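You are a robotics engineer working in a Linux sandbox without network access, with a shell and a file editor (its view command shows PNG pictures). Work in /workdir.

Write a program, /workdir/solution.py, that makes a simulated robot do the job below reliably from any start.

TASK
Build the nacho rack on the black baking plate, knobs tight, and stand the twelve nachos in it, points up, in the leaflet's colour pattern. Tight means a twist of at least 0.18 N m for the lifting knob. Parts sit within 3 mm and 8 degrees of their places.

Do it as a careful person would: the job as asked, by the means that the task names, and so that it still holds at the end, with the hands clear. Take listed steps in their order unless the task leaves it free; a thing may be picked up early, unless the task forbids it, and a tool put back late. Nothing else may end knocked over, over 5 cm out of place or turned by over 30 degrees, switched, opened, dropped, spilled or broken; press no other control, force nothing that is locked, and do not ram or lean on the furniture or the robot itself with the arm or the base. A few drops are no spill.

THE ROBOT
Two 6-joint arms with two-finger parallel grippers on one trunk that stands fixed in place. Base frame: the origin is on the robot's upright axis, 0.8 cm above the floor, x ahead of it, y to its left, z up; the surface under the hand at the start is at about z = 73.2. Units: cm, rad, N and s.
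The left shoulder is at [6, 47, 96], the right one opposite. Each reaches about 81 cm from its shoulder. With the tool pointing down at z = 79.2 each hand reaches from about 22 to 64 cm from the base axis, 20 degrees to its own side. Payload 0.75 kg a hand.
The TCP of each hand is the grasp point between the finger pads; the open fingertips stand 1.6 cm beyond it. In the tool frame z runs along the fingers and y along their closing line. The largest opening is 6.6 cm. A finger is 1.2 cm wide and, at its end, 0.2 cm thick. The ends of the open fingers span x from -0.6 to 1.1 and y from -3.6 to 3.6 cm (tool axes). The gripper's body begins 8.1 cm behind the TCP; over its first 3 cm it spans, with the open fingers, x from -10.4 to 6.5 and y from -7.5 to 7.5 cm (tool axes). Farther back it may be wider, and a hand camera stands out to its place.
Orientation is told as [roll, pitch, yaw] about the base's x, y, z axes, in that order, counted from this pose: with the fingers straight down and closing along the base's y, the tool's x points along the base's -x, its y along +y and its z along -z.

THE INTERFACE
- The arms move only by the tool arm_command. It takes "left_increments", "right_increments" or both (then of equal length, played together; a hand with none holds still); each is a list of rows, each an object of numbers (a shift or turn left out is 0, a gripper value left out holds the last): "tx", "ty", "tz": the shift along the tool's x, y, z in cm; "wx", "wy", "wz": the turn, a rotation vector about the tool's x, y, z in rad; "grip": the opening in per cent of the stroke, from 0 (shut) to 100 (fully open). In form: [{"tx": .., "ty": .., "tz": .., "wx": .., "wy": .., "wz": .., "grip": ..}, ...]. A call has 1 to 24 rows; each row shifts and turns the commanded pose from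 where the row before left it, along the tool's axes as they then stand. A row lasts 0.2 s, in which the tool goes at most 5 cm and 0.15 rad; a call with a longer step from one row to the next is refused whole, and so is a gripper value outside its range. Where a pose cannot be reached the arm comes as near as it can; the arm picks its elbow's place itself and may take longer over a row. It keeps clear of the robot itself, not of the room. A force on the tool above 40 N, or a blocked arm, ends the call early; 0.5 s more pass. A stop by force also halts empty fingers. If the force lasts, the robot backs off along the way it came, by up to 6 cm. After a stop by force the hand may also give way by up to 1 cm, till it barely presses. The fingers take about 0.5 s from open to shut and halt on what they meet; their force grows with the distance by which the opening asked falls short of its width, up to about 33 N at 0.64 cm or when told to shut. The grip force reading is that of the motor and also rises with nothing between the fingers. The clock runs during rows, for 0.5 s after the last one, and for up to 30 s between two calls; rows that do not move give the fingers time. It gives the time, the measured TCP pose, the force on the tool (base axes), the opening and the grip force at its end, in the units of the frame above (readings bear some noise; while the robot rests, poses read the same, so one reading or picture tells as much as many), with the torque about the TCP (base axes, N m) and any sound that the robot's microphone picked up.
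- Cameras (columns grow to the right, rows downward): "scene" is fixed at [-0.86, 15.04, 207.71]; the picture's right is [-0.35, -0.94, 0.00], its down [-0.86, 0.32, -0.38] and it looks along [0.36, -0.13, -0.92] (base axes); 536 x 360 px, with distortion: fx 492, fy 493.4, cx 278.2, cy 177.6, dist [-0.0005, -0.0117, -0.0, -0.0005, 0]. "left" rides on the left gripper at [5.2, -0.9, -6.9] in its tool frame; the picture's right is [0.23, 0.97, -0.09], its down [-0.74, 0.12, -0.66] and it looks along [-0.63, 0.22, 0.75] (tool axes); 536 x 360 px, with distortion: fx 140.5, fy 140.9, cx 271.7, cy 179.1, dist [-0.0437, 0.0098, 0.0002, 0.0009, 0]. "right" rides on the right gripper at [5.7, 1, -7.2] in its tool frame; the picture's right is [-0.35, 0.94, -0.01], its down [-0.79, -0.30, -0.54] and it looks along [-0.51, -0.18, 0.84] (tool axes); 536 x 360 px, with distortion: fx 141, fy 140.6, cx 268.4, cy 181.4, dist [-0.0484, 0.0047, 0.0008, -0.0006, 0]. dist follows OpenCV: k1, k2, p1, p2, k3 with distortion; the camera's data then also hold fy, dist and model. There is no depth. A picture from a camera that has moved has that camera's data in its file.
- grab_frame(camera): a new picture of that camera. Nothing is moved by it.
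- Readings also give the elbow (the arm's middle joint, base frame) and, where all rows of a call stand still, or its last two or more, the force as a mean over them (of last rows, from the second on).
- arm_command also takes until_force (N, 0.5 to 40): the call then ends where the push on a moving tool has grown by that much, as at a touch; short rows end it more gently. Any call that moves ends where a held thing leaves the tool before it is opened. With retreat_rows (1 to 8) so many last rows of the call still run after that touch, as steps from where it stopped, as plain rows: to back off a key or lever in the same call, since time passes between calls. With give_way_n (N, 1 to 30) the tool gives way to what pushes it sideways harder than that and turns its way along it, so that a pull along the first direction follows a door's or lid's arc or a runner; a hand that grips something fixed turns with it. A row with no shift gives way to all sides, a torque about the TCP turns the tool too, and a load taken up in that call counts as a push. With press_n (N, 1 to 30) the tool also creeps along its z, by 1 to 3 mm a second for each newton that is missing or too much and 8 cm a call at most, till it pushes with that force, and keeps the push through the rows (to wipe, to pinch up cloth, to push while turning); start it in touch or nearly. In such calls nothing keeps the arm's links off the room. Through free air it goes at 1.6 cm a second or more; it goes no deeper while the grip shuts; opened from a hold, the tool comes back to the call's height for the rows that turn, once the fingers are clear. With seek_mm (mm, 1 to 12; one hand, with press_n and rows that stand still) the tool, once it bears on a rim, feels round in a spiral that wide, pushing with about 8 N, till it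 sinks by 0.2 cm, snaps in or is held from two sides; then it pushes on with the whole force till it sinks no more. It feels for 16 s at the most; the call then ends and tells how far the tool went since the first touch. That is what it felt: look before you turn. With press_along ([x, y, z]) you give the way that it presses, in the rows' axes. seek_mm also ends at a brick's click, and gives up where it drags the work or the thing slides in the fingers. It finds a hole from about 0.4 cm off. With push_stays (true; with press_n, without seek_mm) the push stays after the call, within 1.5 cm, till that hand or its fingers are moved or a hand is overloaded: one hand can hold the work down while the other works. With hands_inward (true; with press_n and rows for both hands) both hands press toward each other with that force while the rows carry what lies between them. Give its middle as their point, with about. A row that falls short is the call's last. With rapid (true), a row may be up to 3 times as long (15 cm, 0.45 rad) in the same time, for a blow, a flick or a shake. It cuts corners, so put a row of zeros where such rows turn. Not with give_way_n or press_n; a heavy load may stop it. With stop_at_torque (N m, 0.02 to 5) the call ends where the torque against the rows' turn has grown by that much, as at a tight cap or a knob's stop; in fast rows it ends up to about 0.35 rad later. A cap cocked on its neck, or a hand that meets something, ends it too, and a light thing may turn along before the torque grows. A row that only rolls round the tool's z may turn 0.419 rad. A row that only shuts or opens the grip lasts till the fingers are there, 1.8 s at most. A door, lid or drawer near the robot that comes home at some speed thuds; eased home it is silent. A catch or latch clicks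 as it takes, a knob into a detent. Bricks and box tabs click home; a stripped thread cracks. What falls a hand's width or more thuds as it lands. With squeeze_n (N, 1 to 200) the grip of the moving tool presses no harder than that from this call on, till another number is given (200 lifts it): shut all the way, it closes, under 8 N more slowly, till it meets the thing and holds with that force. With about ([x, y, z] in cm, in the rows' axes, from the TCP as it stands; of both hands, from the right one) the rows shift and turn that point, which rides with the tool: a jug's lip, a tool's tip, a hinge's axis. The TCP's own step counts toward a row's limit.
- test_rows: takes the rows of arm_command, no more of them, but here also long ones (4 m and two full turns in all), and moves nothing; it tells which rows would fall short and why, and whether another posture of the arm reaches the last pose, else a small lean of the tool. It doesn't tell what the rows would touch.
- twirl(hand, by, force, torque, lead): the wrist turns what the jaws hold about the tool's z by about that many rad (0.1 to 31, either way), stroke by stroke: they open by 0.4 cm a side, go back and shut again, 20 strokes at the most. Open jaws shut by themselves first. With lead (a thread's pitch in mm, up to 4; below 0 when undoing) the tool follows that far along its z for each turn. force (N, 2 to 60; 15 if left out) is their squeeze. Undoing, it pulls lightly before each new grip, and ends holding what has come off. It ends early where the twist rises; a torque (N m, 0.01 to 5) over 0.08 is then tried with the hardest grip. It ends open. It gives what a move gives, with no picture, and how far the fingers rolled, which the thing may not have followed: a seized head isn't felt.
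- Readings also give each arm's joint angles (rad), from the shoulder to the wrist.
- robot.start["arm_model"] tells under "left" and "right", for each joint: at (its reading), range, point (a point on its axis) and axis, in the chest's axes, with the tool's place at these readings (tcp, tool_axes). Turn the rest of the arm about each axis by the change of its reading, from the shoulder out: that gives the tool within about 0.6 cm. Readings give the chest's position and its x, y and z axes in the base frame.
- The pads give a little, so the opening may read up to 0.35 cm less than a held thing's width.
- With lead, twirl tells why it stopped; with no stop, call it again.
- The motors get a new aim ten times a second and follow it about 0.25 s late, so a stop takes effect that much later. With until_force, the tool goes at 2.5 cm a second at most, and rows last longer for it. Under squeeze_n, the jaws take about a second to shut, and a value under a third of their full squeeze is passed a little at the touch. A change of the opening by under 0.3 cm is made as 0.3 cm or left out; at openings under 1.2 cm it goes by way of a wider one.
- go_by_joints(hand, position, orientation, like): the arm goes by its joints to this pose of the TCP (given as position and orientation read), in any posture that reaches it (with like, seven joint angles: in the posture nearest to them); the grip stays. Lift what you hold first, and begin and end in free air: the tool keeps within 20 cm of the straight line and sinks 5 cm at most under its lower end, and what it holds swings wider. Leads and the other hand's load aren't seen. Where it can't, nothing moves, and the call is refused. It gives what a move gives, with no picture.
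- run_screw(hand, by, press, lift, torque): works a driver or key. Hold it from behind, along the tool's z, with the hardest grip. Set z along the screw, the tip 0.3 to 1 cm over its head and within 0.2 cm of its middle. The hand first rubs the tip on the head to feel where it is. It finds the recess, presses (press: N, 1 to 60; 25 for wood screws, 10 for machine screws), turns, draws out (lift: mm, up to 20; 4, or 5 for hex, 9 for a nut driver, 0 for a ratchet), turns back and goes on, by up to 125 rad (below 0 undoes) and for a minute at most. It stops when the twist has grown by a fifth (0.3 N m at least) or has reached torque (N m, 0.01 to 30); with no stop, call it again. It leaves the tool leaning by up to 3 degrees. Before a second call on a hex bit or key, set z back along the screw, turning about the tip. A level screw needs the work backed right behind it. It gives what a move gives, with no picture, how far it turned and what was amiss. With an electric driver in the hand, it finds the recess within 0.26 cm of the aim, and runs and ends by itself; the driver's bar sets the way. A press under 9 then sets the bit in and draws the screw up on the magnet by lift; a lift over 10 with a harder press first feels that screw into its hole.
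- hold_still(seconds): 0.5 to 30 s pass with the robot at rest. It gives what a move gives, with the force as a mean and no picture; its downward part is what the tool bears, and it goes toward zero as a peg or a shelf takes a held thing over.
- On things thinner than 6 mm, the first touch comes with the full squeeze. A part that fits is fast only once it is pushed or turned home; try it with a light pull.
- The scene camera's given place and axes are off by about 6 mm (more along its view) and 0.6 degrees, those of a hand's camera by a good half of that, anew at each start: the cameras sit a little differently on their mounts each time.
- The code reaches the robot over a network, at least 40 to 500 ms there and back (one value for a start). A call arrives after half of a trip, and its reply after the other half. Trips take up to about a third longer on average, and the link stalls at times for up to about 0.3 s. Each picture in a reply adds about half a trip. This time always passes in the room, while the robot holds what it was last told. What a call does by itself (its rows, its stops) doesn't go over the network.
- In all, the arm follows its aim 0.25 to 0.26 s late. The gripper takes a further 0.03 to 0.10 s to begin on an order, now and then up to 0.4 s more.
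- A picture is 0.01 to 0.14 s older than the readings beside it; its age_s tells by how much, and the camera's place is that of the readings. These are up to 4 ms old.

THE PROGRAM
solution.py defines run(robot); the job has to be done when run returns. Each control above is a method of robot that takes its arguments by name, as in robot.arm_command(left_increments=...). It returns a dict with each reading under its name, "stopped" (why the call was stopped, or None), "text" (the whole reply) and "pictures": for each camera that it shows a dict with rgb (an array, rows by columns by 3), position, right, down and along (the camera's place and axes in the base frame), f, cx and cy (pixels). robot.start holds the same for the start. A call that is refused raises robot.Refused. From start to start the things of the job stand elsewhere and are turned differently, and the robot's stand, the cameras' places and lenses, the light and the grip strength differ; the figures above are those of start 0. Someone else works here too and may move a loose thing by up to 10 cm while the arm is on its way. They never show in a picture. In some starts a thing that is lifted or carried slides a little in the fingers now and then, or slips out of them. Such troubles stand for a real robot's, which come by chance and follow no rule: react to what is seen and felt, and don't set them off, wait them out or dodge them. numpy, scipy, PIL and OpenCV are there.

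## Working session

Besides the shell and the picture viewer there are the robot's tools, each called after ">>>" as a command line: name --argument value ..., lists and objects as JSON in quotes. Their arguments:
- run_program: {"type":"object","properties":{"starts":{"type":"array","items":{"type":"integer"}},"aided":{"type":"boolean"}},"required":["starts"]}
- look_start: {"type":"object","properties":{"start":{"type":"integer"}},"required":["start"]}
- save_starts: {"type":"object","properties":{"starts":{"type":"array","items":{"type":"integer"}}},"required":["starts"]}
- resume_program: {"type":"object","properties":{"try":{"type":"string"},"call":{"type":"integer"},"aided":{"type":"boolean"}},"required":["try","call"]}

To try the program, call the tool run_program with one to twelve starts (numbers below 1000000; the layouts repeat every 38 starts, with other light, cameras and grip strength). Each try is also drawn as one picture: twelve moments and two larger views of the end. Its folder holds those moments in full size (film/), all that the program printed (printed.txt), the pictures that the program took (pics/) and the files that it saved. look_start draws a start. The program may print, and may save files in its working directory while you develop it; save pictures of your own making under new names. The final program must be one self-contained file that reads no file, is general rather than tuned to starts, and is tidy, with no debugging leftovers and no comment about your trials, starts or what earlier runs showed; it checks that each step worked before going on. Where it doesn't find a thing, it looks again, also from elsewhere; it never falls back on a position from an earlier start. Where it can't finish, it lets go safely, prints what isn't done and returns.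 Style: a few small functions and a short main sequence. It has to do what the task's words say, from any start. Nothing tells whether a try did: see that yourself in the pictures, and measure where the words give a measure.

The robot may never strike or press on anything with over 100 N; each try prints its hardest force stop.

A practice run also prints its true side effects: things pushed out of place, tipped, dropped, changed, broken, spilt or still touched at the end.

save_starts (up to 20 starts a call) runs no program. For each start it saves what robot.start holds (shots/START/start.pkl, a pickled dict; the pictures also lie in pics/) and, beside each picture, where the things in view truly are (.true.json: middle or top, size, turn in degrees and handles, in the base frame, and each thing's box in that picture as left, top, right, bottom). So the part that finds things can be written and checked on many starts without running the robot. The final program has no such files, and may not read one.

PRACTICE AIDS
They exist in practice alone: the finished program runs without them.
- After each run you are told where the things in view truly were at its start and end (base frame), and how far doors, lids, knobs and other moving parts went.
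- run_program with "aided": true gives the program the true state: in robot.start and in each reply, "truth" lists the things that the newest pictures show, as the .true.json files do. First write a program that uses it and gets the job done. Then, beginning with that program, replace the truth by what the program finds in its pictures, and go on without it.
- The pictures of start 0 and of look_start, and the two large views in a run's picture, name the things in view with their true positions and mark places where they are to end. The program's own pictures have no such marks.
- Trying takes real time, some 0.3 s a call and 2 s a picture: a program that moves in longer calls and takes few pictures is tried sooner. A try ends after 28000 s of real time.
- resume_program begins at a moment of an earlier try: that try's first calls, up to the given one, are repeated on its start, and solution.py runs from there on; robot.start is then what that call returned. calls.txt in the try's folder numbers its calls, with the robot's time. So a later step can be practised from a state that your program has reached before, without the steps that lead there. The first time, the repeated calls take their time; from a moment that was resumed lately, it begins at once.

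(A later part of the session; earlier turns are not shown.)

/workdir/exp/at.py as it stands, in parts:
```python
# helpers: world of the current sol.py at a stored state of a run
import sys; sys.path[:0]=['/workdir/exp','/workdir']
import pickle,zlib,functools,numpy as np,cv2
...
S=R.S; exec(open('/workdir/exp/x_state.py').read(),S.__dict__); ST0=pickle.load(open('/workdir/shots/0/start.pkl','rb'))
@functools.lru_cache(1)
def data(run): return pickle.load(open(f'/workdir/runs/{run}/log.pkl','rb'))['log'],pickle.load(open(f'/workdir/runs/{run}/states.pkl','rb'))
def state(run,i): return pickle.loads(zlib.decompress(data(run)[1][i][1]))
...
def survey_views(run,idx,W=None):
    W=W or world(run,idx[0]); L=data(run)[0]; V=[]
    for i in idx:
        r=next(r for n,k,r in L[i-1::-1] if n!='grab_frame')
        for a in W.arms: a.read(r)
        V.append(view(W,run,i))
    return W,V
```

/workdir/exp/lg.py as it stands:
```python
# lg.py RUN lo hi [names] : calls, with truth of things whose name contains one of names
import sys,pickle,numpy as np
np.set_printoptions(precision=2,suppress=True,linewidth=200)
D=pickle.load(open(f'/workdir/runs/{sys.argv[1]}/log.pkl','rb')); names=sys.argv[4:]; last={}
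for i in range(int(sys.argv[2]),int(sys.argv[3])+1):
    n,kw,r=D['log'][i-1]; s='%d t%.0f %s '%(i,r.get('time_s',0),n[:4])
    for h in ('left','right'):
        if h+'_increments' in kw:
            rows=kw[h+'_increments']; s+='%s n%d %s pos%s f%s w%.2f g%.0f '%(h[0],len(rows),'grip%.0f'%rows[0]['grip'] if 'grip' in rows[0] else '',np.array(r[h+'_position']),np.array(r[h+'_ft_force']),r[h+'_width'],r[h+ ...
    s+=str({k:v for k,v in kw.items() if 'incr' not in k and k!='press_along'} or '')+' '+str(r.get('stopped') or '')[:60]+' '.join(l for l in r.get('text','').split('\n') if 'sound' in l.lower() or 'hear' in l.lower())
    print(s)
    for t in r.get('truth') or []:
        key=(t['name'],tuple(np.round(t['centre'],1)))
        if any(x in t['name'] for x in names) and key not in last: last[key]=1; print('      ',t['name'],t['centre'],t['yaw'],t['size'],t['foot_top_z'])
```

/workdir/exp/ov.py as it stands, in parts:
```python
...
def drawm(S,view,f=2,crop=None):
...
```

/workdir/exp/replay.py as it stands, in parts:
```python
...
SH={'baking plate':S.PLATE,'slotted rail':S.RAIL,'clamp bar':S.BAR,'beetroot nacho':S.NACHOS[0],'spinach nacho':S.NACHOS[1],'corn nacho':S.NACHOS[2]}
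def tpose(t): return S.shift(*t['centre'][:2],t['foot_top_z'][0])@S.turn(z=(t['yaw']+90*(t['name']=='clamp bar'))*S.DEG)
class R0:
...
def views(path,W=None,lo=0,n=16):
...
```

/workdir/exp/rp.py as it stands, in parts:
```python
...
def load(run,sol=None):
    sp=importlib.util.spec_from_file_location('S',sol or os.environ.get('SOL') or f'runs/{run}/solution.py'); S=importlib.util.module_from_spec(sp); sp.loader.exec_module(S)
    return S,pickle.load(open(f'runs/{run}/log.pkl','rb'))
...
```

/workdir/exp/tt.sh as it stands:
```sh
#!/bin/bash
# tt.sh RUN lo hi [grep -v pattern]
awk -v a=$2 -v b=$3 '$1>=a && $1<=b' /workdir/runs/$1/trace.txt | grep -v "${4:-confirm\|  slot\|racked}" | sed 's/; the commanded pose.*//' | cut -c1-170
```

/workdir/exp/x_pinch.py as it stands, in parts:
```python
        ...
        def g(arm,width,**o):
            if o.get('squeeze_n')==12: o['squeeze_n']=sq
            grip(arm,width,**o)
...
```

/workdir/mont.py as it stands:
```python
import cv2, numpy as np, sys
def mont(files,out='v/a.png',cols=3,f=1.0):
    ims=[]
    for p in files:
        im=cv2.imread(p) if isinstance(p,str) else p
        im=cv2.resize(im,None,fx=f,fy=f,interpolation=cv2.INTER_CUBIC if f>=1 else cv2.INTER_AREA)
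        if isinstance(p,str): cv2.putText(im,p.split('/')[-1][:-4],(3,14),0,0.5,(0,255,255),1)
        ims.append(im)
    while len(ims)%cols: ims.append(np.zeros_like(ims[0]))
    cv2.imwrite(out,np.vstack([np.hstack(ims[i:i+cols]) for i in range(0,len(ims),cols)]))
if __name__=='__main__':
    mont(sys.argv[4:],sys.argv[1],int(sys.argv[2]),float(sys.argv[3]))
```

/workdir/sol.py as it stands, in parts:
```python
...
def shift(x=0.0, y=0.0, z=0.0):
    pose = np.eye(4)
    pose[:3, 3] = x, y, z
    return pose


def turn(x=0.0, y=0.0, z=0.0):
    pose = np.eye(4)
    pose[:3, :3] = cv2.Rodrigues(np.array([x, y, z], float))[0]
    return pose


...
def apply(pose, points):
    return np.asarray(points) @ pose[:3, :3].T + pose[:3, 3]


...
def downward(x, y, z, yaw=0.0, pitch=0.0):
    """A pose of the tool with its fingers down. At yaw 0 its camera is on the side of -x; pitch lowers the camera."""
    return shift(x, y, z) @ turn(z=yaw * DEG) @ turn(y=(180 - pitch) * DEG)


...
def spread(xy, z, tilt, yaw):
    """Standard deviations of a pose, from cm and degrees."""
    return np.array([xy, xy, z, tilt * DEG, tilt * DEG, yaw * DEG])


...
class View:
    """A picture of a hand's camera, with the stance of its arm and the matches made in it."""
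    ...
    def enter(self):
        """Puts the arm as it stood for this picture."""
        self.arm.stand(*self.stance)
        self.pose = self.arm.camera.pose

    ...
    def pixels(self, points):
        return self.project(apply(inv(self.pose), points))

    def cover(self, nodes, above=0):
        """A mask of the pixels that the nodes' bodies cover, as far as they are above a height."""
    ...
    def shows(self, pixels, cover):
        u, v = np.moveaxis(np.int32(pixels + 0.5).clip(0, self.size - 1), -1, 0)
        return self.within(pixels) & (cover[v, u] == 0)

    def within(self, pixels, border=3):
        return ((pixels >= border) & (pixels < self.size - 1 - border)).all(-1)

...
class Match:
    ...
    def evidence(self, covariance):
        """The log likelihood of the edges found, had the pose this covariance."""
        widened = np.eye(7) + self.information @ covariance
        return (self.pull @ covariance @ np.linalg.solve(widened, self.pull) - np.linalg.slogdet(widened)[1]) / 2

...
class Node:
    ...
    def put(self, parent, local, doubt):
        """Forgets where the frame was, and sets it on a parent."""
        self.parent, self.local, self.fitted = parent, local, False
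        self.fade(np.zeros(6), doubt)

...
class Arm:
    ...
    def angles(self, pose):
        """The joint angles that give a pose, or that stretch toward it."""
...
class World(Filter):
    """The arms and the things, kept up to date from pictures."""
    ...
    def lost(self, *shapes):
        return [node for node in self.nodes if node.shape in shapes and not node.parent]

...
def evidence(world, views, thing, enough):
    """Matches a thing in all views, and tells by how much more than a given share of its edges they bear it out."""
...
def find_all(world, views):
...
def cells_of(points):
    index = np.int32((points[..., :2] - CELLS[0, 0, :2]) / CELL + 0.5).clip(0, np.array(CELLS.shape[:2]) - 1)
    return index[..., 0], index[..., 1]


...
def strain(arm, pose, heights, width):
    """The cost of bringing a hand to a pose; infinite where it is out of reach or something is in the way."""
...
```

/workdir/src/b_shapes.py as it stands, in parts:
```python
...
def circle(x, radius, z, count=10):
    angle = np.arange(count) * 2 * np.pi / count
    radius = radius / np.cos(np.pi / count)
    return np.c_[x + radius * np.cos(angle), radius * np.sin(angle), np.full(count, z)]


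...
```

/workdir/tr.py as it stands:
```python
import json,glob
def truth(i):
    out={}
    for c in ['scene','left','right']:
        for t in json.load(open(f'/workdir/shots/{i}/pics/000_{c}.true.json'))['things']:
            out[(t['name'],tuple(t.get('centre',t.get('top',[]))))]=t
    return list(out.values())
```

```bash
cd /workdir; for r in 17 7 11; do echo == $r; grep -v "confirm\|  slot\|racked\| close\|  see" runs/022_start$r/trace.txt | sed 's/; the commanded pose.*//' | cut -c1-150; done; ls runs/022_start17
```

```text
== 17
40 t54 FOUND (1 2 4 2 2 3 4 4) 0.98
40 t54 SPOT red nacho [39.60 -37.30 76.43] 0.36
52 t84 STRAY red nacho ([40.14 -37.34 75.62] [0.00 0.00 1.00])
63 t97 grip 0.13 [-0.02 0.00 0.07 0.00 -0.34 -0.00]
66 t104 DROP yellow nacho [34.00 4.00 78.95]
70 t111 !! stopped in row 18 (right hand): the force on the tool passed its limit at 60 N (the readings are from after the stop) (hand on the other ar
70 t111 TROUBLE stopped in row 18 (right hand): the force on the tool passed its limit at 60 N (the readings are from after the stop) (hand on the oth
89 t149 SPOT yellow nacho [33.90 3.20 73.90] 0.93
89 t149 STRAY yellow nacho ([34.25 3.03 73.61] [0.00 1.00 -0.00])
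101 t168 touch 1.57 [-2.10 3.30 3.10]
102 t169 touch 1.57 [-2.10 5.10 4.30]
103 t170 touch 1.57 [-2.70 4.70 7.50]
104 t173 grip 4.25 [0.16 -0.00 -0.26 -0.00 -0.41 0.00]
112 t190 RESULT 3 0 (4.25 4.27 4.27 4.27 4.27)
130 t223 SPOT yellow nacho [34.20 3.20 73.96] 0.92
130 t223 STRAY yellow nacho ([34.29 3.24 73.63] [-0.00 1.00 -0.00])
140 t240 touch 1.89 [-0.30 -0.30 2.40]
141 t241 touch 1.61 [-1.40 3.70 2.10]
142 t242 touch 1.59 [-2.20 4.50 3.90]
143 t243 touch 1.58 [-3.00 5.60 6.10]
144 t244 grip 3.30 [-0.05 -0.00 -0.29 -0.00 -3.65 0.00]
144 t244 TROUBLE the yellow nacho is not in the left hand
161 t276 SPOT yellow nacho [33.90 3.20 73.96] 0.85
161 t276 STRAY yellow nacho ([33.21 3.66 74.08] [0.02 -0.92 0.39])
161 t276 TROUBLE no way
176 t302 SPOT yellow nacho [33.90 3.50 73.96] 0.88
176 t302 STRAY yellow nacho ([34.18 3.05 73.37] [0.24 0.95 0.21])
176 t302 TROUBLE no way
191 t328 SPOT yellow nacho [33.90 3.50 73.97] 0.94
191 t328 STRAY yellow nacho ([34.30 3.49 75.26] [-0.09 0.42 0.90])
194 t334 TROUBLE the yellow nacho is not where it was
== 7
40 t63 FOUND (1 2 4 2 2 3 4 4) 0.94
40 t63 SPOT red nacho [61.80 -14.20 76.34] 0.67
48 t95 STRAY red nacho ([61.50 -14.07 76.67] [-0.00 0.00 1.00])
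60 t110 grip 0.11 [-0.03 0.00 -0.09 -0.00 -1.08 0.00]
63 t116 DROP green nacho [36.00 2.00 80.27]
77 t146 SPOT green nacho [36.00 2.00 75.19] 0.99
77 t146 STRAY green nacho ([35.40 1.76 74.92] [-0.00 1.00 0.00])
90 t170 touch 1.86 [-2.40 3.90 4.40]
91 t171 touch 1.86 [-2.30 3.40 4.70]
92 t172 touch 1.87 [-2.40 3.10 4.60]
93 t173 touch 1.86 [-5.40 6.80 10.20]
94 t176 !! stopped in row 1 (left hand): the held thing left the tool
94 t176 grip 3.20 [0.43 0.00 -0.40 -0.00 0.34 -0.00]
94 t176 TROUBLE the green nacho is not in the left hand
111 t212 SPOT green nacho [34.50 1.70 75.19] 0.99
111 t212 STRAY green nacho ([33.89 1.44 74.92] [0.01 1.00 -0.00])
123 t234 touch 1.92 [-1.60 -1.80 2.30]
124 t235 touch 1.71 [-1.60 -1.20 2.10]
125 t236 touch 1.60 [-1.10 -2.00 2.00]
126 t237 touch 1.59 [-2.40 -2.80 4.90]
127 t240 grip 3.83 [0.03 0.00 -0.24 0.00 -0.16 -0.00]
137 t267 RESULT 12 0 (3.83 3.80 3.80 3.80 3.80)
155 t305 SPOT green nacho [35.10 1.70 75.16] 0.99
155 t305 STRAY green nacho ([34.42 1.49 74.87] [-0.01 1.00 0.00])
166 t327 touch 1.69 [-1.20 -2.00 1.30]
167 t328 touch 1.58 [-1.10 -2.30 3.80]
168 t328 touch 1.58 [-1.80 -4.10 4.50]
169 t330 touch 1.58 [-3.60 -4.80 4.80]
170 t332 grip 4.10 [-0.08 0.00 -0.27 -0.00 -0.22 -0.00]
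178 t353 RESULT 3 0 (4.10 3.90 3.90 3.90 3.90)
196 t390 SPOT green nacho [35.40 2.00 75.14] 0.99
196 t390 STRAY green nacho ([35.96 1.52 74.89] [-0.01 1.00 -0.00])
206 t411 touch 1.76 [-4.10 -6.10 1.20]
207 t412 touch 1.59 [-5.70 -8.80 2.60]
208 t413 touch 1.59 [-5.00 -10.40 4.30]
209 t414 touch 1.58 [-6.10 -9.90 6.10]
210 t416 grip 2.66 [0.15 0.00 -0.29 0.00 -0.45 0.00]
210 t416 TROUBLE the green nacho is not in the right hand
227 t452 SPOT green nacho [35.40 2.00 75.14] 0.98
227 t452 STRAY green nacho ([34.74 1.78 75.66] [-0.05 0.85 0.52])
227 t452 TROUBLE no way
242 t483 SPOT green nacho [35.40 2.00 75.14] 0.97
242 t483 STRAY green nacho ([35.29 2.49 75.27] [-0.48 -0.85 -0.22])
242 t483 TROUBLE no way
== 11
40 t73 FOUND (1 2 3 2 2 4 3 4) 1.02
40 t73 SPOT bar [65.70 29.30 75.53] 0.91
48 t112 STRAY rail False
48 t112 SPOT bar [62.70 -7.90 74.33] 0.90
56 t136 STRAY rail False
56 t136 SPOT bar [22.80 5.30 76.93] 0.88
67 t167 STRAY rail ([21.98 -4.07 74.84] [-0.00 1.00 -0.00])
67 t167 SPOT green nacho [45.60 26.90 76.93] 0.67
78 t198 STRAY green nacho ([46.12 27.08 76.21] [0.00 0.00 1.00])
90 t216 grip 0.13 [-0.11 0.00 -0.03 -0.00 -0.64 -0.00]
93 t223 DROP green nacho [28.00 6.00 79.48]
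107 t252 SPOT green nacho [27.90 6.50 74.39] 0.79
107 t252 STRAY green nacho ([27.35 6.66 74.21] [-0.01 -1.00 0.00])
118 t275 touch 1.76 [-0.70 2.30 2.10]
119 t276 touch 1.62 [-1.00 1.10 3.20]
120 t277 touch 1.62 [0.00 0.90 5.00]
121 t279 grip 3.30 [-0.03 0.00 -0.33 0.00 -0.70 0.00]
121 t279 TROUBLE the green nacho is not in the left hand
138 t314 SPOT green nacho [27.60 5.90 74.40] 0.74
138 t314 STRAY green nacho False
138 t314 TROUBLE not found
153 t346 SPOT green nacho [27.60 5.90 74.41] 0.72
153 t346 STRAY green nacho False
153 t346 TROUBLE not found
168 t377 SPOT green nacho [27.60 5.90 74.42] 0.83
168 t377 STRAY green nacho False
168 t377 TROUBLE not found
183 t408 SPOT green nacho [27.60 5.90 74.42] 0.84
183 t408 STRAY green nacho ([27.35 5.09 73.62] [0.02 0.96 -0.29])
183 t408 TROUBLE no way
198 t439 SPOT green nacho [27.60 5.90 74.43] 0.83
198 t439 STRAY green nacho False
198 t439 TROUBLE not found
calls.txt
film
film.png
log.pkl
pics
printed.txt
solution.py
states.pkl
trace.txt
```

```bash
cd /workdir && python exp/lg.py 022_start17 66 71 | cut -c1-200; for a in "17 144" "17 104" "7 94" "7 127" "7 170" "7 210" "11 121"; do set -- $a; python exp/lg.py 022_start$1 $2 $2 | cut -c1-200; done; grep -n "grip\|RESULT" runs/022_start29/trace.txt; python - <<'E'
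import pickle
for n,i in ((17,144),(7,94),(7,210),(11,121)):
    L=pickle.load(open(f'runs/022_start{n}/log.pkl','rb'))['log']
    print([l for l in L[i-1][2]['text'].split('\n') if not l.startswith(('left_','right_','chest'))])
E
RAW=1 C=3 F=1.1 python exp/rp.py 022_start17 135 150 153; cp v/a.png /tmp/a1.png; RAW=1 C=3 F=1.1 python exp/rp.py 022_start7 116 215 218; cp v/a.png /tmp/a2.png; RAW=1 C=3 F=1.1 python exp/rp.py 022_start11 113 126 130; cp v/a.png /tmp/a3.png; python mont.py v/a.png 1 1 /tmp/a{1,2,3}.png
```

```text
66 t104 arm_ r n1 grip100 pos[33.64  3.95 78.32] f[0.5 2.2 2.2] w6.58 g0  
67 t105 arm_ r n4  pos[33.73  3.87 82.98] f[ 0.4 -0.1 -3.5] w6.58 g0  
68 t106 arm_ l n1 grip100 pos[33.66 36.08 95.84] f[ 3.  -1.9 -1.5] w6.60 g0  
69 t107 arm_ r n1 grip100 pos[33.73  3.87 82.98] f[-0.5  0.  -4. ] w6.58 g0  
70 t111 arm_ l n19  pos[41.5   5.87 84.51] f[ 7.5 -9.9 -0.5] w6.60 g0  stopped in row 18 (right hand): the force on the tool passed
71 t112 arm_ l n1 grip100 pos[41.51  5.87 84.51] f[ 6.8 -8.9 -1.2] w6.60 g0  
144 t244 arm_ l n1 grip0 pos[33.31  3.84 75.17] f[-3.2  5.5  4.9] w3.30 g18 {'squeeze_n': 33} 
104 t173 arm_ l n1 grip0 pos[33.2   3.27 75.13] f[-3.2  5.3  7.5] w4.25 g3 {'squeeze_n': 3} 
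94 t176 arm_ l n1 grip0 pos[34.58  0.58 76.53] f[-0.6  0.4  5.4] w3.20 g2 {'squeeze_n': 3} stopped in row 1 (left hand): the held thing left the tool; 
127 t240 arm_ r n1 grip0 pos[34.07  2.31 76.45] f[2.7 4.5 5.1] w3.83 g9 {'squeeze_n': 12} 
170 t332 arm_ r n1 grip0 pos[34.58  2.21 76.46] f[-2.2 -2.7  5.4] w4.10 g2 {'squeeze_n': 3} 
210 t416 arm_ r n1 grip0 pos[34.76  2.66 76.48] f[-1.1 -3.   6.6] w2.66 g27 {'squeeze_n': 33} 
121 t279 arm_ l n1 grip0 pos[27.6   4.94 75.58] f[-0.1  0.   8.6] w3.30 g27 {'squeeze_n': 33} 
61:100 t164 grip 0.12 [0.07 -0.00 0.01 0.00 -0.56 0.00]
81:131 t219 grip 4.19 [-0.03 -0.00 -0.19 0.00 0.01 0.00]
82:139 t240 RESULT 3 0 (4.19 4.19 4.19 4.19 4.19)
100:169 t295 grip 4.09 [-0.07 -0.00 -0.10 -0.00 0.19 0.00]
101:177 t316 RESULT 33 0 (4.09 4.09 4.09 4.09 4.09)
121:209 t374 grip 4.12 [-0.05 -0.00 -0.11 0.00 -0.11 0.00]
122:217 t397 RESULT 12 20 (4.12 4.12 4.12 4.12 4.12)
142:249 t453 grip 4.15 [-0.07 -0.00 -0.15 -0.00 0.07 -0.00]
144:256 t475 RESULT 6 0 (4.15 4.15 4.15 4.15)
166:288 t531 grip 4.19 [-0.05 -0.00 -0.19 0.00 -0.14 0.00]
168:291 t540 RESULT 3 20 (4.19 4.19)
['time_s: 244.3', "left joints allow a turn about the tool's z of: [2.269, -3.665]", 'stops so far: 1, the hardest at 60 N']
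['time_s: 176.1', "left joints allow a turn about the tool's z of: [2.793, -3.142]", 'stopped in row 1 (left hand): the held thing left the tool; the commanded pose is now the measured one']
['time_s: 415.7', "right joints allow a turn about the tool's z of: [3.84, -2.269]"]
['time_s: 279.0', "left joints allow a turn about the tool's z of: [3.665, -2.269]"]
```

View /workdir/v/a.png

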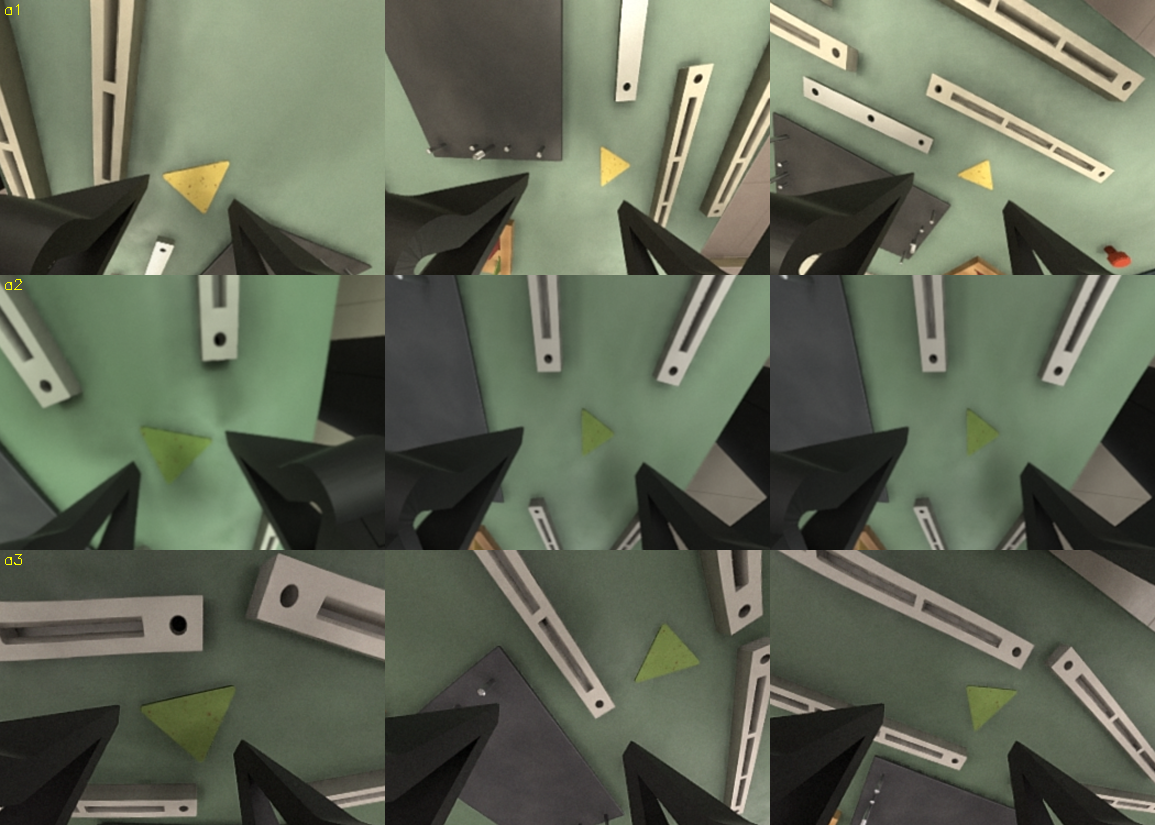

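```bash
cd /workdir
python - <<'E'
import pickle,glob,numpy as np
for d in sorted(glob.glob('runs/019*')+glob.glob('runs/02[12]*')):
    L=pickle.load(open(d+'/log.pkl','rb'))['log']; g=[];r2=[]
    for n,k,r in L:
        for h in('left','right'):
            if h+'_width' in r:
                if .08<r[h+'_width']<.25: g.append(r[h+'_gripper_force'])
                if 1.4<r[h+'_width']<1.9 and r[h+'_gripper_force']>5: r2.append(r[h+'_gripper_force'])
    print(d,np.percentile(g,(10,50,100)) if g else 0,np.median(r2) if r2 else 0)
E
exp/tt.sh 022_start7 78 94; grep "confirm rail" runs/022_start11/trace.txt | head -40; cat exp/slips.py
```

```text
runs/019_start0 [32.7 33.  33.8] 33.0
runs/019_start10 [31.6 32.  32.9] 32.0
runs/019_start14 0 33.0
runs/019_start2 [32.6 33.  33.8] 33.0
runs/019_start3 [32.6 33.  33.7] 33.0
runs/019_start5 [32.6 33.  33.9] 33.0
runs/019_start6 [32.52 33.   34.  ] 33.0
runs/019_start8 [32.6 33.  34. ] 33.0
runs/021_start1 [32.66 33.   33.7 ] 32.8
runs/021_start4 [32.7 32.9 33.6] 32.9
runs/021_start9 [32.66 33.   33.4 ] 0
runs/022_start11 [32.64 32.8  33.1 ] 0
runs/022_start17 [21.72 21.8  22.4 ] 0
runs/022_start29 [27.86 28.1  28.2 ] 0
runs/022_start7 [32.26 32.9  33.4 ] 0
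80 t160   see green nacho (77 1.00 0.98 1.10)
80 t160 close 3.69 0.11 [0.07 -0.08 0.00 -0.07 -0.74 -0.26] [-0.90 0.30 2.00]
81 t162 close 1.88 0.29 [0.28 -0.04 0.01 0.01 -1.61 -0.17] [-2.50 4.50 1.20]
83 t163   see green nacho (77 1.00 1.00 0.76)
83 t163 close 1.42 0.05 [-0.05 0.00 -0.00 -0.20 -0.95 -0.05] [-2.90 3.50 1.60]
84 t164 close 1.26 0.17 [-0.17 -0.01 -0.00 -0.12 -0.55 -0.04] [-1.40 2.00 1.60]
85 t165 close 0.81 0.16 [-0.07 0.14 -0.00 0.12 -0.91 -0.06] [-0.60 1.90 1.80]
86 t166 close 0.41 0.13 [-0.00 0.13 0.00 0.11 -0.96 0.10] [-2.70 2.60 1.70]
87 t167 close 0.16 0.17 [0.08 0.14 0.00 0.08 -1.37 0.10] [-1.40 2.20 1.40]
88 t168 close 0.14 0.12 [-0.12 0.00 -0.00 0.00 -0.67 0.15] [-0.70 1.70 2.60]
89 t169 close 0.09 0.18 [-0.18 -0.02 -0.00 -0.10 -0.55 0.10] [-0.40 -1.00 2.40]
90 t170 touch 1.86 [-2.40 3.90 4.40]
91 t171 touch 1.86 [-2.30 3.40 4.70]
92 t172 touch 1.87 [-2.40 3.10 4.60]
93 t173 touch 1.86 [-5.40 6.80 10.20]
94 t176 !! stopped in row 1 (left hand): the held thing left the tool
94 t176 grip 3.20 [0.43 0.00 -0.40 -0.00 0.34 -0.00]
94 t176 TROUBLE the green nacho is not in the left hand
40 t73   confirm rail [25.74 19.60 74.73] [0.00 0.00 1.00] 0.99 328.26
40 t73   confirm rail [32.27 -5.32 74.74] [0.00 0.00 1.00] 0.99 494.76
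40 t73   confirm rail [34.25 23.29 74.75] [0.00 0.00 1.00] 0.99 529.12
40 t73   confirm rail [63.00 9.20 74.75] [0.00 0.00 1.00] 0.00 0.00
40 t73   confirm rail [33.90 8.30 74.75] [0.00 0.00 1.00] 0.00 0.00
40 t73   confirm rail [62.32 2.11 74.74] [0.00 0.00 1.00] 0.30 745.36
40 t73   confirm rail [22.20 -4.00 74.75] [0.00 0.00 1.00] 0.00 0.00
40 t73   confirm rail [62.10 -3.70 74.75] [0.00 0.00 1.00] 0.00 0.00
40 t73   confirm rail [22.50 2.30 74.75] [0.00 0.00 1.00] 0.00 0.00
40 t73   confirm rail [65.10 24.80 74.75] [0.00 0.00 1.00] 0.00 0.00
40 t73   confirm rail [23.70 10.40 74.75] [0.00 0.00 1.00] 0.00 0.00
40 t73   confirm rail [63.30 13.40 74.75] [0.00 0.00 1.00] 0.00 0.00
40 t73   confirm rail [22.80 6.50 74.75] [0.00 0.00 1.00] 0.00 0.00
40 t73   confirm rail [63.90 19.10 74.75] [0.00 0.00 1.00] 0.00 0.00
40 t73   confirm rail [30.90 -17.80 74.75] [0.00 0.00 1.00] 0.00 0.00
40 t73   confirm rail [61.80 -7.90 74.75] [0.00 0.00 1.00] 0.00 0.00
40 t73   confirm rail [66.00 28.70 74.75] [0.00 0.00 1.00] 0.00 0.00
40 t73   confirm rail [33.30 -19.30 74.75] [0.00 0.00 1.00] 0.00 0.00
40 t73   confirm rail [28.80 -18.70 74.75] [0.00 0.00 1.00] 0.00 0.00
40 t73   confirm rail [18.60 21.50 74.75] [0.00 0.00 1.00] 0.00 0.00
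40 t73   confirm rail [33.00 35.90 74.75] [0.00 0.00 1.00] 0.00 0.00
40 t73   confirm rail [29.40 31.40 74.75] [0.00 0.00 1.00] 0.00 0.00
40 t73   confirm rail [24.60 -18.40 74.75] [0.00 0.00 1.00] 0.00 0.00
40 t73   confirm rail [36.00 9.80 74.75] [0.00 0.00 1.00] 0.00 0.00
48 t112   confirm rail [76.33 27.78 78.53] [-0.29 -0.11 0.95] 0.00 0.00
48 t112   confirm rail [76.90 27.85 78.80] [-0.32 0.93 -0.17] 0.00 0.00
48 t112   confirm rail [76.90 27.97 78.86] [-0.35 0.06 -0.94] 0.00 0.00
48 t112   confirm rail [75.70 27.99 79.08] [-0.33 -0.94 0.02] 0.00 0.00
48 t112   confirm rail [76.33 27.78 78.53] [-0.29 -0.11 0.95] 0.00 0.00
56 t136   confirm rail [70.00 -11.80 75.42] [-0.09 -0.21 0.97] 0.00 0.00
56 t136   confirm rail [59.14 -4.06 78.08] [-0.08 0.99 -0.12] 0.00 0.00
56 t136   confirm rail [59.05 -4.19 77.55] [-0.16 0.13 -0.98] 0.00 0.00
56 t136   confirm rail [71.43 -11.90 75.50] [-0.10 -0.99 -0.07] 0.00 0.00
56 t136   confirm rail [70.00 -11.80 75.42] [-0.09 -0.21 0.97] 0.00 0.00
67 t167   confirm rail [22.05 -3.60 75.91] [0.00 0.06 1.00] 0.00 0.00
67 t167   confirm rail [21.96 -3.99 74.81] [0.01 1.00 -0.09] 0.79 130.69
67 t167   confirm rail [21.68 -7.23 74.92] [-0.00 -0.00 -1.00] 0.63 122.70
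67 t167   confirm rail [21.97 -4.15 74.92] [0.01 -1.00 -0.08] 0.72 143.14
67 t167   confirm rail [21.98 -4.07 74.84] [-0.00 1.00 -0.00] 0.75 249.27
# in-hand slides and outside moves, from truth
import pickle,numpy as np,glob,sys
from scipy.spatial.transform import Rotation as R
np.set_printoptions(precision=1,suppress=True,linewidth=200)
for f in sorted(glob.glob(f'/workdir/runs/{sys.argv[1]}*/log.pkl')):
    L=pickle.load(open(f,'rb'))['log']; out=[]; n=0
    for h in('left','right'):
        first=None
        for i,(nm,kw,r) in enumerate(L,1):
            if nm!='arm_command': continue
            if r[h+'_gripper_force']>10 and r[h+'_width']>.05:
                p=np.array(r[h+'_position']); M=R.from_euler('xyz',r[h+'_orientation']).as_matrix()*(-1,1,-1)
                c=[t for t in r.get('truth') or [] if 'plate' not in t['name'] and ('nacho' in t['name'])==(r[h+'_width']<.4) and np.linalg.norm(t['centre']-p)<(2.2 if 'nacho' in t['name'] else 3.6) and not .4<r[h+'_width']<1 and r[h+'_width']<2.1]
                if not c: continue
                if first is not None: c=[t for t in c if t['name']==name]
                if not c: continue
                t=min(c,key=lambda t:np.linalg.norm(M.T@(t['centre']-p)-(0 if first is None else first))); rel=M.T@(t['centre']-p)
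                if first is None: first=rel; name=t['name']; n+=1
                elif np.linalg.norm(rel-first)>.55: out.append('%d %s %s'%(i,name.split()[-1],rel-first))
                first=rel
            else: first=None
    print(f.split('/')[-2],n,'; '.join(out[:12]))
```

```bash
cd /workdir && python exp/slips.py 02; cat > /tmp/s1.py <<'E'
import sys,glob; sys.path[:0]=['/workdir/exp']
from at import *
from mont import mont
from ov import drawm
run='022_start11'
W,V=R.views(f'runs/{run}/log.pkl'); S.find_all(W,V); L,T=data(run)
V+=survey_views(run,[i for i in sorted(T) if 56<i<67],W)[1]
t=W.lost(S.RAIL)[0]; t.put(W.table,S.shift(22.0,-4.07)@S.turn(z=-96*S.DEG),S.spread(.1,0,0,.5)); S.trace=R.show; S.evidence(W,V,t,.7); ims=[]
for v in V:
    m=v.matches.get(t)
    if m and m.count:
        v.enter(); print(V.index(v),m.count,'%.2f %.2f %.1f'%(m.share,m.quality,m.doubt)); ims.append(np.uint8((drawm(S,v,1.5,(t.middle,(200,150)))/255)**.7*255))
mont(ims[:16],'v/a.png',4)
E
python /tmp/s1.py
```

```text
020_start1 0 
020_start12 0 
020_start4 0 
020_start9 0 
021_start1 5 398 nacho [ 0.5 -0.5  0. ]
021_start4 5 
021_start9 3 
022_start11 1 
022_start17 0 
022_start29 1 
022_start7 1 62 nacho [0.5 0.3 0.4]
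  confirm rail [21.98 -4.05 74.76] [0. 0. 1.] 0.99 420.33
6 52 0.36 1.00 1.7
14 43 0.29 1.00 1.9
16 74 0.51 1.00 4.3
17 135 0.92 0.98 2.1
18 35 0.24 1.00 1.6
19 140 1.00 1.00 1.4
20 107 0.73 1.00 1.5
```

View /workdir/v/a.png

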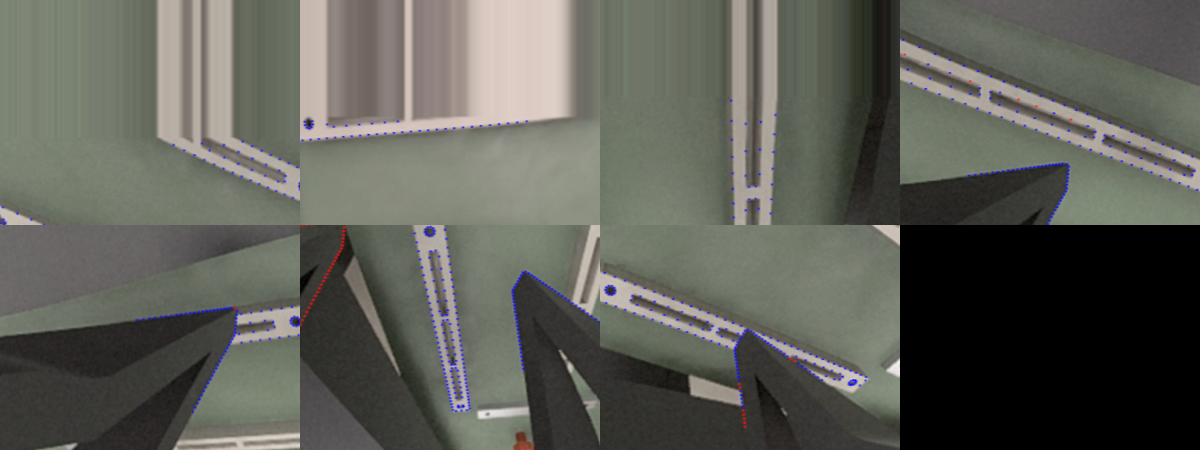

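```bash
cd /workdir && cat > exp/cover.py <<'E'
import sys; sys.path[:0]=['/workdir/exp']
from replay import *
SETS=[S.LOOKOUTS]+[eval(a) for a in sys.argv[1:]]
ims=[]
for LO in SETS:
    maps=[]
    for n in (0,5,11,17,23,30):
        st=pickle.load(open(f'shots/{n}/start.pkl','rb')); W=S.World(R0(st)); c=0; P=S.CELLS+(0,0,75)
        for a in W.arms:
            for x,y,h,yaw,p in LO:
                pose=S.downward(x,y*a.side,74+h,yaw*a.side,p); v=S.View(a,st['pictures'][a.name]); v.stance=pose,6.6; v.enter()
                if n==0 and a.side>0: print((x,y,h,yaw,p),'%.1f'%S.strain(a,pose,W.hills+74,6.6),a.angles(pose),v.pose[:3,3])
                d=np.linalg.norm(P-v.pose[:3,3],axis=-1); px=v.pixels(P); c=c+v.shows(px,v.cover(a.fingers))*v.within(px,12)*(d<38)
        maps.append(c)
    m=np.min(maps,0); im=cv2.applyColorMap(np.uint8(m.clip(0,6)*42),cv2.COLORMAP_JET)
    for n in range(38):
        for t in truth(n):
            if t['name'] in SH and 'plate' not in t['name']:
                for p in S.apply(tpose(t),SH[t['name']].corners[[0,-1]]): i,j=S.cells_of(p); cv2.circle(im,(int(j),int(i)),1,(255,255,255),-1)
    ims.append(im[::-1,::-1]); print()
mont(ims,'v/a.png',2,1.5)
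E
python exp/cover.py "((34,38,19,-60,0),(57,37,22,10,30),(54,36,20,-85,10),(52,22,21,-10,25),(47,9,21,-60,20),(40,10,20,-10,15),(27,6,20,-70,0),(28,14,20,0,-10),(27,22,20,70,0),(30,38,20,10,-10))"
```

```text
(36, 40, 19, 0, 10) 0.0 [-0.26 -0.17  2.22  0.06  0.92 -0.29] [29.63 39.13 98.82]
(58, 36, 22, 0, 30) 0.0 [-0.26  0.31  1.57  0.19  0.75 -0.36] [50.02 35.13 99.29]
(54, 36, 20, -85, 10) 0.1 [-0.16  0.47  1.31 -0.17  1.32  1.37] [52.58 42.28 99.82]
(51, 21, 21, -10, 25) 0.0 [-0.59  0.34  1.54  0.23  0.87 -0.53] [43.3  21.48 98.97]
(47, 9, 21, -60, 20) 0.0 [-0.71  0.51  1.24 -0.13  1.06  0.39] [42.61 14.88 99.62]
(40, 10, 20, -10, 15) 0.0 [-0.9   0.41  1.43  0.19  1.11 -0.79] [33.1  10.34 99.24]
(29, 12, 20, 0, 0) 0.0 [-0.99  0.26  1.63  0.    1.25 -0.99] [ 23.73  11.13 100.84]
(30, 27, 21, 0, 0) 0.0 [-0.69 -0.08  2.04  0.    1.18 -0.69] [ 24.73  26.13 101.84]

(34, 38, 19, -60, 0) 0.0 [-0.31 -0.11  2.15 -0.    1.1   0.74] [30.62 42.13 99.84]
(57, 37, 22, 10, 30) 0.0 [-0.28  0.29  1.6   0.31  0.79 -0.62] [49.29 34.76 99.29]
(54, 36, 20, -85, 10) 0.1 [-0.16  0.47  1.31 -0.17  1.32  1.37] [52.58 42.28 99.82]
(52, 22, 21, -10, 25) 0.0 [-0.56  0.35  1.53  0.21  0.87 -0.49] [44.3  22.48 98.97]
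(47, 9, 21, -60, 20) 0.0 [-0.71  0.51  1.24 -0.13  1.06  0.39] [42.61 14.88 99.62]
(40, 10, 20, -10, 15) 0.0 [-0.9   0.41  1.43  0.19  1.11 -0.79] [33.1  10.34 99.24]
(27, 6, 20, -70, 0) 0.0 [-1.1   0.39  1.43 -0.    1.32  0.12] [ 24.39  10.65 100.84]
(28, 14, 20, 0, -10) 0.0 [-0.91  0.26  1.65 -0.14  1.35 -0.87] [ 24.    13.13 101.65]
(27, 22, 20, 70, 0) 0.2 [-0.87 -0.02  2.01  0.    1.15 -2.09] [ 26.01  16.75 100.84]
(30, 38, 20, 10, -10) 0.0 [-0.3  -0.14  2.16 -0.08  1.28 -0.44] [ 26.21  36.45 101.65]
```

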